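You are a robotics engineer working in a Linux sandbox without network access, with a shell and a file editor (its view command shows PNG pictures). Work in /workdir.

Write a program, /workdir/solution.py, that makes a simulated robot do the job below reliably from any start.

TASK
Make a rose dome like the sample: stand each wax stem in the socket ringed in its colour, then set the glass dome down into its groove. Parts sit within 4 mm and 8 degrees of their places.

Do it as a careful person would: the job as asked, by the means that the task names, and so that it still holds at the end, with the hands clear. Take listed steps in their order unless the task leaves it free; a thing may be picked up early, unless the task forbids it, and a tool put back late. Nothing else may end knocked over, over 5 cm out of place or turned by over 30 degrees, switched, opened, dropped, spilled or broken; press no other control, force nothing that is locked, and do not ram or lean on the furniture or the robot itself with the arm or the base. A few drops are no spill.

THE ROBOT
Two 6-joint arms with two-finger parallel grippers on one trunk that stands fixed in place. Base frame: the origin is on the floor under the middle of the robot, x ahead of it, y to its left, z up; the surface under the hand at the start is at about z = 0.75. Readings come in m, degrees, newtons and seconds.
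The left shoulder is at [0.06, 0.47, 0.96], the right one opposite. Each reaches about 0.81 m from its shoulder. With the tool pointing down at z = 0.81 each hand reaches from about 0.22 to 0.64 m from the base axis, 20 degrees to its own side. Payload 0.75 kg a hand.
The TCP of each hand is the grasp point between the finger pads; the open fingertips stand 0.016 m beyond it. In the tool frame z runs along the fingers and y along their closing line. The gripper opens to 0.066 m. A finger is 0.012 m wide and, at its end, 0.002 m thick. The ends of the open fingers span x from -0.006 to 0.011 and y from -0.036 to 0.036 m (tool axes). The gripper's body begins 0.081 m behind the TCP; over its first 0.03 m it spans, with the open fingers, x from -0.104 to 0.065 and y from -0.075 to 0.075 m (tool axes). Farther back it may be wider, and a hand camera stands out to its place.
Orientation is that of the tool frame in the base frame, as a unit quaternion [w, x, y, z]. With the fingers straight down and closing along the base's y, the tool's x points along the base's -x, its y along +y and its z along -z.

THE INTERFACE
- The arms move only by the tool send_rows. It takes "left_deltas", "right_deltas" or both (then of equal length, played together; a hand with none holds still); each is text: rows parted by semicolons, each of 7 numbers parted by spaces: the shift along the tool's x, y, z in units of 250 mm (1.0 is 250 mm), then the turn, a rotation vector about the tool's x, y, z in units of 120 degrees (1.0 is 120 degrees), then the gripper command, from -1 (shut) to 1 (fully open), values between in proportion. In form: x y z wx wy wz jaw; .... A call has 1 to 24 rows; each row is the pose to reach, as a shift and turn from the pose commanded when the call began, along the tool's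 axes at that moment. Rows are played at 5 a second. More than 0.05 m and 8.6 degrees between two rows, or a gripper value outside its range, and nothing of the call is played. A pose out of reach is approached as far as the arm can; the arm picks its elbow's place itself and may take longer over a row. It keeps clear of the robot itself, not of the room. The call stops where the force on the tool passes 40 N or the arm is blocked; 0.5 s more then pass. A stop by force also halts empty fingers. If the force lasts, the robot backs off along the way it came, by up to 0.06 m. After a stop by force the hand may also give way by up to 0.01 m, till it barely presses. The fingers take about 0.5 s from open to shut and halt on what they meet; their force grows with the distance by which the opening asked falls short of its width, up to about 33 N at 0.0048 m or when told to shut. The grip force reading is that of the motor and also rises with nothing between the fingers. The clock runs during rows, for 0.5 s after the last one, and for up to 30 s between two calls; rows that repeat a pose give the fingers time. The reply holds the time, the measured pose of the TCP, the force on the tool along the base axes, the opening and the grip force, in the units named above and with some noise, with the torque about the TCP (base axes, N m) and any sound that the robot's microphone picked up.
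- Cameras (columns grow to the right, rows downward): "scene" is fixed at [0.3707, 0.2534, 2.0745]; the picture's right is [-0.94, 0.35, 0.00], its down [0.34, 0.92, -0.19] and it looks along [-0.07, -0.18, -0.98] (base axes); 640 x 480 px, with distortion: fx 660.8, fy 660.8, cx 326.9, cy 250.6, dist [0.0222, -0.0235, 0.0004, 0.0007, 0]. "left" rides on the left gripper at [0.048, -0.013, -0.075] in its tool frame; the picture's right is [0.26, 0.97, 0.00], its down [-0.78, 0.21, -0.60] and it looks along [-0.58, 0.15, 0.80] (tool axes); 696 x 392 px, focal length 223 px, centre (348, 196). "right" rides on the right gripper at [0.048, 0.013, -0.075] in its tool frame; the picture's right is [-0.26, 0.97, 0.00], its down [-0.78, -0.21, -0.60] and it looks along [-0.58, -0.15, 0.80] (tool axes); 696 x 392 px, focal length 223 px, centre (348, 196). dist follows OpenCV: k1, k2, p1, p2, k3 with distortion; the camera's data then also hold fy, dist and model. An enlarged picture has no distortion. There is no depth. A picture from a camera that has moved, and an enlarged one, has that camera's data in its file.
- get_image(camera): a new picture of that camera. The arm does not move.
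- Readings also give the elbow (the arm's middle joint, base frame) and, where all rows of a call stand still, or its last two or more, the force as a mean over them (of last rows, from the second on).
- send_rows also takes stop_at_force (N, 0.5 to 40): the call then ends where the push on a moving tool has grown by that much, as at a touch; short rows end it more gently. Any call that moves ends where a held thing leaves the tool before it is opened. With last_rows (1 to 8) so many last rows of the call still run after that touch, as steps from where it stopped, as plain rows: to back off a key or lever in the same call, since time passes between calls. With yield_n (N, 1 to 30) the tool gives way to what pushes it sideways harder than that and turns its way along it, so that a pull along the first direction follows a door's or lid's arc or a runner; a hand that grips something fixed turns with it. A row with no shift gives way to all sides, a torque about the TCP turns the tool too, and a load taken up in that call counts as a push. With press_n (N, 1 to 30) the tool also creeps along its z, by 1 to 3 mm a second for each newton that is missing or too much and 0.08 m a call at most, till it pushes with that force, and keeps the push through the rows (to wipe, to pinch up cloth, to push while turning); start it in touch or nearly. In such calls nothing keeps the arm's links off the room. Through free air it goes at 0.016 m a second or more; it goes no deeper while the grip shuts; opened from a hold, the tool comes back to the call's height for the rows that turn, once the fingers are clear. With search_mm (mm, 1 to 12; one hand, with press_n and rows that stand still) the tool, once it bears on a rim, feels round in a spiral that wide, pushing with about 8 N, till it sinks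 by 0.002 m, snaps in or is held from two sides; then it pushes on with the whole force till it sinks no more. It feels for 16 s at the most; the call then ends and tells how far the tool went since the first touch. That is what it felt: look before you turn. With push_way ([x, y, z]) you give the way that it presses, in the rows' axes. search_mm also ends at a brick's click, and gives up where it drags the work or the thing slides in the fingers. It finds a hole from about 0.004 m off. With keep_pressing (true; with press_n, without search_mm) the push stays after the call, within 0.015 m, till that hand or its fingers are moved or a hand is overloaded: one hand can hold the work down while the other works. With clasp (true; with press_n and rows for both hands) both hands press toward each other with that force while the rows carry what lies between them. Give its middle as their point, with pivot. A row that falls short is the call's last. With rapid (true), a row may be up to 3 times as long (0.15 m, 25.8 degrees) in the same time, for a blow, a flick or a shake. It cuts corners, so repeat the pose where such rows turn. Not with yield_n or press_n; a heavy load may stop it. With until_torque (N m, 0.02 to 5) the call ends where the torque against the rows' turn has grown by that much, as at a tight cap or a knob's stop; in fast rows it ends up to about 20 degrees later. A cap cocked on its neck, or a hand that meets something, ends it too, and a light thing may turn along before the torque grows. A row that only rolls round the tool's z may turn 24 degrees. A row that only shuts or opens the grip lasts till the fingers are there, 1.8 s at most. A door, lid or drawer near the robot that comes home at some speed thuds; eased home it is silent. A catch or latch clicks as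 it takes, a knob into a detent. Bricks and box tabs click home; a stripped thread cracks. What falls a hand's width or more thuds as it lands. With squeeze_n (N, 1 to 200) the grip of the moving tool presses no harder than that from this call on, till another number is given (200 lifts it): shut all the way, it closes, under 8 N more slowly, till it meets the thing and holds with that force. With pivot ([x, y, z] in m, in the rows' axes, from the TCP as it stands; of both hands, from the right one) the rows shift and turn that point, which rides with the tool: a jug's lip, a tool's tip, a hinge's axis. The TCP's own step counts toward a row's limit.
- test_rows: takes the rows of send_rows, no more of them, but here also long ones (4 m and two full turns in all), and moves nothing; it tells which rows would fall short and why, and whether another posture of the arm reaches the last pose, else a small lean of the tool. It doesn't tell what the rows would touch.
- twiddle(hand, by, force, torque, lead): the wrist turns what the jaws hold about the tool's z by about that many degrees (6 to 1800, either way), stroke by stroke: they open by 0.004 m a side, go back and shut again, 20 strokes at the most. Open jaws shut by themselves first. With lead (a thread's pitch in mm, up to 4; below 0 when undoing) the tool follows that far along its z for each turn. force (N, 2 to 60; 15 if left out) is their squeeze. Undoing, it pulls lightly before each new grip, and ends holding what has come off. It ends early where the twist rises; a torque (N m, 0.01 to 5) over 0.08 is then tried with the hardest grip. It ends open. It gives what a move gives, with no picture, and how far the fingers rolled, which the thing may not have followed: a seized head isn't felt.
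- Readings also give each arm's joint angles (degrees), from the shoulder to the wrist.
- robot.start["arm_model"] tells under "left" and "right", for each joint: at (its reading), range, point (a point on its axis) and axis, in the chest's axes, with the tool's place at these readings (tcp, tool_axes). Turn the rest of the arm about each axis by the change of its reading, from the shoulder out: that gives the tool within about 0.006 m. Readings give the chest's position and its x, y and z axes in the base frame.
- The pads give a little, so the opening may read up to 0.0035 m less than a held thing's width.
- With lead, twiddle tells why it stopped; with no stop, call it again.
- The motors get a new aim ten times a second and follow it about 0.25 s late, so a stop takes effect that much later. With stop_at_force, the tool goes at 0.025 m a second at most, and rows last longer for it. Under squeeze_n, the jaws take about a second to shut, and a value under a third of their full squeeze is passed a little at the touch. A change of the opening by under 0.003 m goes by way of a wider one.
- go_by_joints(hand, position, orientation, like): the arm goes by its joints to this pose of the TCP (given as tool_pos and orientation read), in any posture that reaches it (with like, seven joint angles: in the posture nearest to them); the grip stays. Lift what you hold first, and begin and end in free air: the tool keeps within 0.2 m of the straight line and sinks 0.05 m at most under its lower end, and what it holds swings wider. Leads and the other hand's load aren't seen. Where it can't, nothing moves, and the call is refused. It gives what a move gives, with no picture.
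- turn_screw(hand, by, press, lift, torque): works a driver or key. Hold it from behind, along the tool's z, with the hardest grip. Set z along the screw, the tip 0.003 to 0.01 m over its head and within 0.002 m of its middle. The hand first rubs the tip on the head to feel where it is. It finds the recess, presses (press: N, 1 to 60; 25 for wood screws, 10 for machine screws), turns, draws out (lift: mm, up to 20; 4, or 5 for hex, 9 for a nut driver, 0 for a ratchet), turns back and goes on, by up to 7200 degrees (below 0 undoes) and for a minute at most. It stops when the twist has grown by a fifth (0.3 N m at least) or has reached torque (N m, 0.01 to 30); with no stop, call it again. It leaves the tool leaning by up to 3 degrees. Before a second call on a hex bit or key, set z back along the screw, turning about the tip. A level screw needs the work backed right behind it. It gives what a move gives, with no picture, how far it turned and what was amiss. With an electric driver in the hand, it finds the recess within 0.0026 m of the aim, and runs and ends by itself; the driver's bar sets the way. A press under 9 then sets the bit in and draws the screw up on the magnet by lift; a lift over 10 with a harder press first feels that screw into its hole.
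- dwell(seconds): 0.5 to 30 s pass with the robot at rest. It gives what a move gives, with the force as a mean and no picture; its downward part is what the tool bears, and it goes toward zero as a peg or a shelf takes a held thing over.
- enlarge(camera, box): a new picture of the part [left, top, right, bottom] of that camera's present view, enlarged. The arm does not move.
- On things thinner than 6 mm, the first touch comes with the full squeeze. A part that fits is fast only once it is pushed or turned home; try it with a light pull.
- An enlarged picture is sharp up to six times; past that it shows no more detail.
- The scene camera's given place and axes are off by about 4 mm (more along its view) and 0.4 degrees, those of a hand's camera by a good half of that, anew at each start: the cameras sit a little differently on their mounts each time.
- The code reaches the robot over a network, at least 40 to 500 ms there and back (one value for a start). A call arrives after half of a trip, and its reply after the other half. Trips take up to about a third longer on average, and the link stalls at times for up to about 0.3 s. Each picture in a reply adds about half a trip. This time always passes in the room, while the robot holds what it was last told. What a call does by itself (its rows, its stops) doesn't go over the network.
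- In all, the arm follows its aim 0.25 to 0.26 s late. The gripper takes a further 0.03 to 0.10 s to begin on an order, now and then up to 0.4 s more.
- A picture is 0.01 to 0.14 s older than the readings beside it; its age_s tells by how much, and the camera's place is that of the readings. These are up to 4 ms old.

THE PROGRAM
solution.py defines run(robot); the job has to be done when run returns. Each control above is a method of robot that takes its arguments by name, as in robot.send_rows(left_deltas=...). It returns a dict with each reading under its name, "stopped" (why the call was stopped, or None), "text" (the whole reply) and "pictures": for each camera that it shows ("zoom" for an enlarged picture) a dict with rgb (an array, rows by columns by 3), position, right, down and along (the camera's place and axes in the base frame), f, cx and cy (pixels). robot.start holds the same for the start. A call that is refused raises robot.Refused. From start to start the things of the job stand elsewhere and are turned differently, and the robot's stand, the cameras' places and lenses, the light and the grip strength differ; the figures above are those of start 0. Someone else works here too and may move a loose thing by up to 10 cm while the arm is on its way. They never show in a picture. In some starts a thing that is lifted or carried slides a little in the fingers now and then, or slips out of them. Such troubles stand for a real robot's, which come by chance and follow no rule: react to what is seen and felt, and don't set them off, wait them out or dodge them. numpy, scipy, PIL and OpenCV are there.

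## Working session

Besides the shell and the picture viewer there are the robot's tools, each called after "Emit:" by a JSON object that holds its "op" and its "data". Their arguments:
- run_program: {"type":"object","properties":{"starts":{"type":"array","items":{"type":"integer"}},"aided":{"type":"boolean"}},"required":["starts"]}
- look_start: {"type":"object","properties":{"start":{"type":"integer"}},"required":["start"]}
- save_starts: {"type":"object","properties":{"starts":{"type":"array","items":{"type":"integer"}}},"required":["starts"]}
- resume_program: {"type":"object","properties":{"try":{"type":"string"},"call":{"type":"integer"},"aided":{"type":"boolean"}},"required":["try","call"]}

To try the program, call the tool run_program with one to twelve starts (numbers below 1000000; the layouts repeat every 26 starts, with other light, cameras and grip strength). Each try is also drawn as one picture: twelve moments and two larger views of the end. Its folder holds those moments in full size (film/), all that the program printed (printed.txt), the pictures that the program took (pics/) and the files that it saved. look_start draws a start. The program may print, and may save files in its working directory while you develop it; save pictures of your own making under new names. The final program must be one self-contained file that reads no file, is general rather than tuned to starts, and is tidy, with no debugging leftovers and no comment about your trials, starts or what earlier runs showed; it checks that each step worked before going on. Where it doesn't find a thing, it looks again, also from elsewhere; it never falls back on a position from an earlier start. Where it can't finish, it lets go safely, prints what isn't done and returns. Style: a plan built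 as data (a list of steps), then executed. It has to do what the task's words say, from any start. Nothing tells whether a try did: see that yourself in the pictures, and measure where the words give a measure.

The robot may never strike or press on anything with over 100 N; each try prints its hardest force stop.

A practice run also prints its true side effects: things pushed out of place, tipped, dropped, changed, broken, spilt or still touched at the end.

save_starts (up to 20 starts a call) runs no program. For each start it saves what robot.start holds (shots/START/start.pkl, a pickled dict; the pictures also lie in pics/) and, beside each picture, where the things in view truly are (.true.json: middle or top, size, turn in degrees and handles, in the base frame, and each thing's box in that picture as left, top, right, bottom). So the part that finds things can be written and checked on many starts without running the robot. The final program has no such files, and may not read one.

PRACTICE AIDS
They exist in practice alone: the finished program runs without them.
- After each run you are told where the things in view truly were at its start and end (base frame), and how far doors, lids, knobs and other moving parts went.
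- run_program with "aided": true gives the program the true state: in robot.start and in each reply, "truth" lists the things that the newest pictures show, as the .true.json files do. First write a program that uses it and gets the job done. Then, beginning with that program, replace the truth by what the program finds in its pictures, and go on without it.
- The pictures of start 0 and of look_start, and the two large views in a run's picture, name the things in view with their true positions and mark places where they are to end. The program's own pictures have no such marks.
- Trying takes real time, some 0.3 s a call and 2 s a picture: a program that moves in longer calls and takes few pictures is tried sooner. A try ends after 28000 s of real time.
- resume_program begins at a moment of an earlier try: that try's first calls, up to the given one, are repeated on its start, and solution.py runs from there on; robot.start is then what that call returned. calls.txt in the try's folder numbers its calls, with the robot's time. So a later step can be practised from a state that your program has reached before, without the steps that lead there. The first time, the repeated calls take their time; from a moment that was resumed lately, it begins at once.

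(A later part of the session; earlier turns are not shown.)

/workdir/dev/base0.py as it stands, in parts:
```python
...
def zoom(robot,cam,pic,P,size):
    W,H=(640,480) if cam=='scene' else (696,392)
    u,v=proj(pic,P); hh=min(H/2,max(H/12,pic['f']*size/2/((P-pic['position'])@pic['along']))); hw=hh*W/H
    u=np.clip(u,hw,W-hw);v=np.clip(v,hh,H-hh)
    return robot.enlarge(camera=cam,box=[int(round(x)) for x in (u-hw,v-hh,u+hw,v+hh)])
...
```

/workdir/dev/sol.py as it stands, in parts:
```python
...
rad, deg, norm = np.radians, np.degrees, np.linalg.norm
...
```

View /workdir/dev/ends034.png

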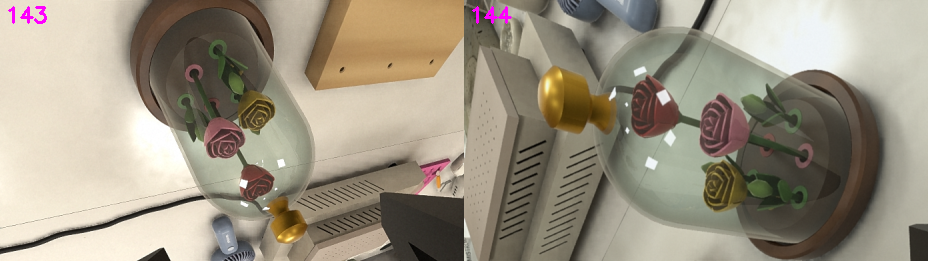

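```bash
cd /workdir; python3 - <<'E'
import numpy as np,glob,os,re,cv2
D={121:((396.7,-21.5),[(388,-5,795),(385,-40,806),(418,-21,817),(412,0,791),(369,-23,791),(410,-44,791),(397,-22,843)]),
139:((493,-18),[(483,0,795),(483,-35,806),(515,-18,817),(506,-39,791),(466,-20,791),(508,7,791),(493,-18,843)]),
143:((394.3,-19.7),[(385,-3,795),(385,-38,806),(414,-18,817),(406,5,791),(408,-41,791),(369,-19,791),(395,-20,843)]),
144:((496.3,-23),[(486,-6,795),(488,-40,806),(518,-21,817),(510,-2,791),(512,-45,791),(468,-25,791),(497,-23,843)])}
S=[(13.5,23.4,791),(13.5,-23.4,791),(-27,0,791)]
P=[[(-10,17.3,795)],[(-10,-17.3,806)],[(20,0,817)],S,S,S,[(0,0,843)]]
for k,(p,e) in D.items():
    d=np.array([min(np.linalg.norm(np.subtract(x,np.add(o,(*p,0)))) for o in O) for x,O in zip(e,P)])
    print(k,d.round(1),'tilt if all of it were lean',np.degrees(np.arctan(d/[35,46,57,31,31,31,83])).round(1))
ims=[]
for r in '033_start141','033_start131','032_start129','032_start127':
    calls=[l.split()[3] for l in open(f'runs/{r}/calls.txt') if len(l.split())>3 and l.split()[2]=='s']
    s=''.join(c[0] for c in calls)
    fs=sorted(glob.glob(f'runs/{r}/pics/*zoom.png'),key=lambda f:int(os.path.basename(f).split('_')[0]))
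    for m in re.finditer(r'es+dd',s):
        i=s[:m.start()].count('e'); print(r,m.start(),s[m.start()-8:m.end()+3],len(fs),s.count('e'))
        if s[m.start()-2]!='e':
            im=cv2.resize(cv2.imread(fs[i]),(400,225),interpolation=cv2.INTER_AREA); cv2.putText(im,r[-3:]+' call %d'%m.start(),(5,22),0,.6,(255,0,255),2); ims.append(im)
cv2.imwrite('dev/slips.png',np.hstack(ims))
E
```

```text
121 [1.5 2.1 1.4 2.6 1.7 0.9 0.6] tilt if all of it were lean [2.5 2.6 1.4 4.8 3.1 1.7 0.4]
139 [0.7 0.3 2.  2.5 2.  2.2 0. ] tilt if all of it were lean [1.1 0.4 2.  4.5 3.7 4.  0. ]
143 [0.9 1.2 1.7 2.2 2.1 1.8 0.8] tilt if all of it were lean [1.5 1.5 1.7 4.1 3.9 3.4 0.5]
144 [0.4 1.7 2.6 2.4 2.6 2.4 0.7] tilt if all of it were lean [0.7 2.1 2.6 4.4 4.8 4.4 0.5]
033_start141 137 ddedededesddede 182 182
033_start141 209 ddedededesddede 182 182
033_start141 278 ddedededesddede 182 182
033_start141 352 ddedededesddede 182 182
033_start141 420 ddedededesddede 182 182
033_start141 473 egdesggdessssssddggg 182 182
033_start141 528 ddedededesddede 182 182
033_start141 652 ggddededesddede 182 182
033_start141 660 esddededesddede 182 182
033_start141 668 esddededesddede 182 182
033_start131 142 ddedededesddede 203 203
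033_start131 218 ddedededesddede 203 203
033_start131 326 ddedededesddede 203 203
033_start131 378 esgggggdesssssssddggg 203 203
033_start131 446 ddedededesddede 203 203
033_start131 519 ddedededesddede 203 203
033_start131 566 degdesgdessssssddggg 203 203
033_start131 665 ddedededesddede 203 203
033_start131 782 ggddededesddede 203 203
033_start131 790 esddededesddede 203 203
033_start131 798 esddededesddede 203 203
032_start129 144 ddedededesddede 208 208
032_start129 250 ddedededesddede 208 208
032_start129 317 ddedededesddede 208 208
032_start129 407 ddedededesddede 208 208
032_start129 518 ddedededesddede 208 208
032_start129 618 degdesgdesssssddggs 208 208
032_start129 675 ddedededesddede 208 208
032_start129 774 ggddededesddede 208 208
032_start129 782 esddededesddede 208 208
032_start129 790 esddededesddede 208 208
032_start127 141 ddedededesddede 192 192
032_start127 213 ddedededesddede 192 192
032_start127 285 ddedededesddede 192 192
032_start127 359 ddedededesddede 192 192
032_start127 462 ddedededesddede 192 192
032_start127 533 ddedededesddede 192 192
032_start127 698 ggddededesddede 192 192
032_start127 706 esddededesddede 192 192
032_start127 714 esddededesddede 192 192
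```

View /workdir/dev/slips.png

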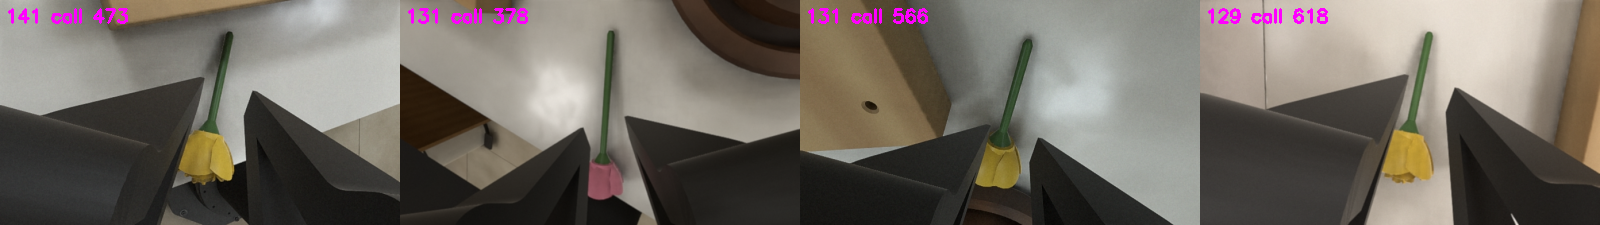

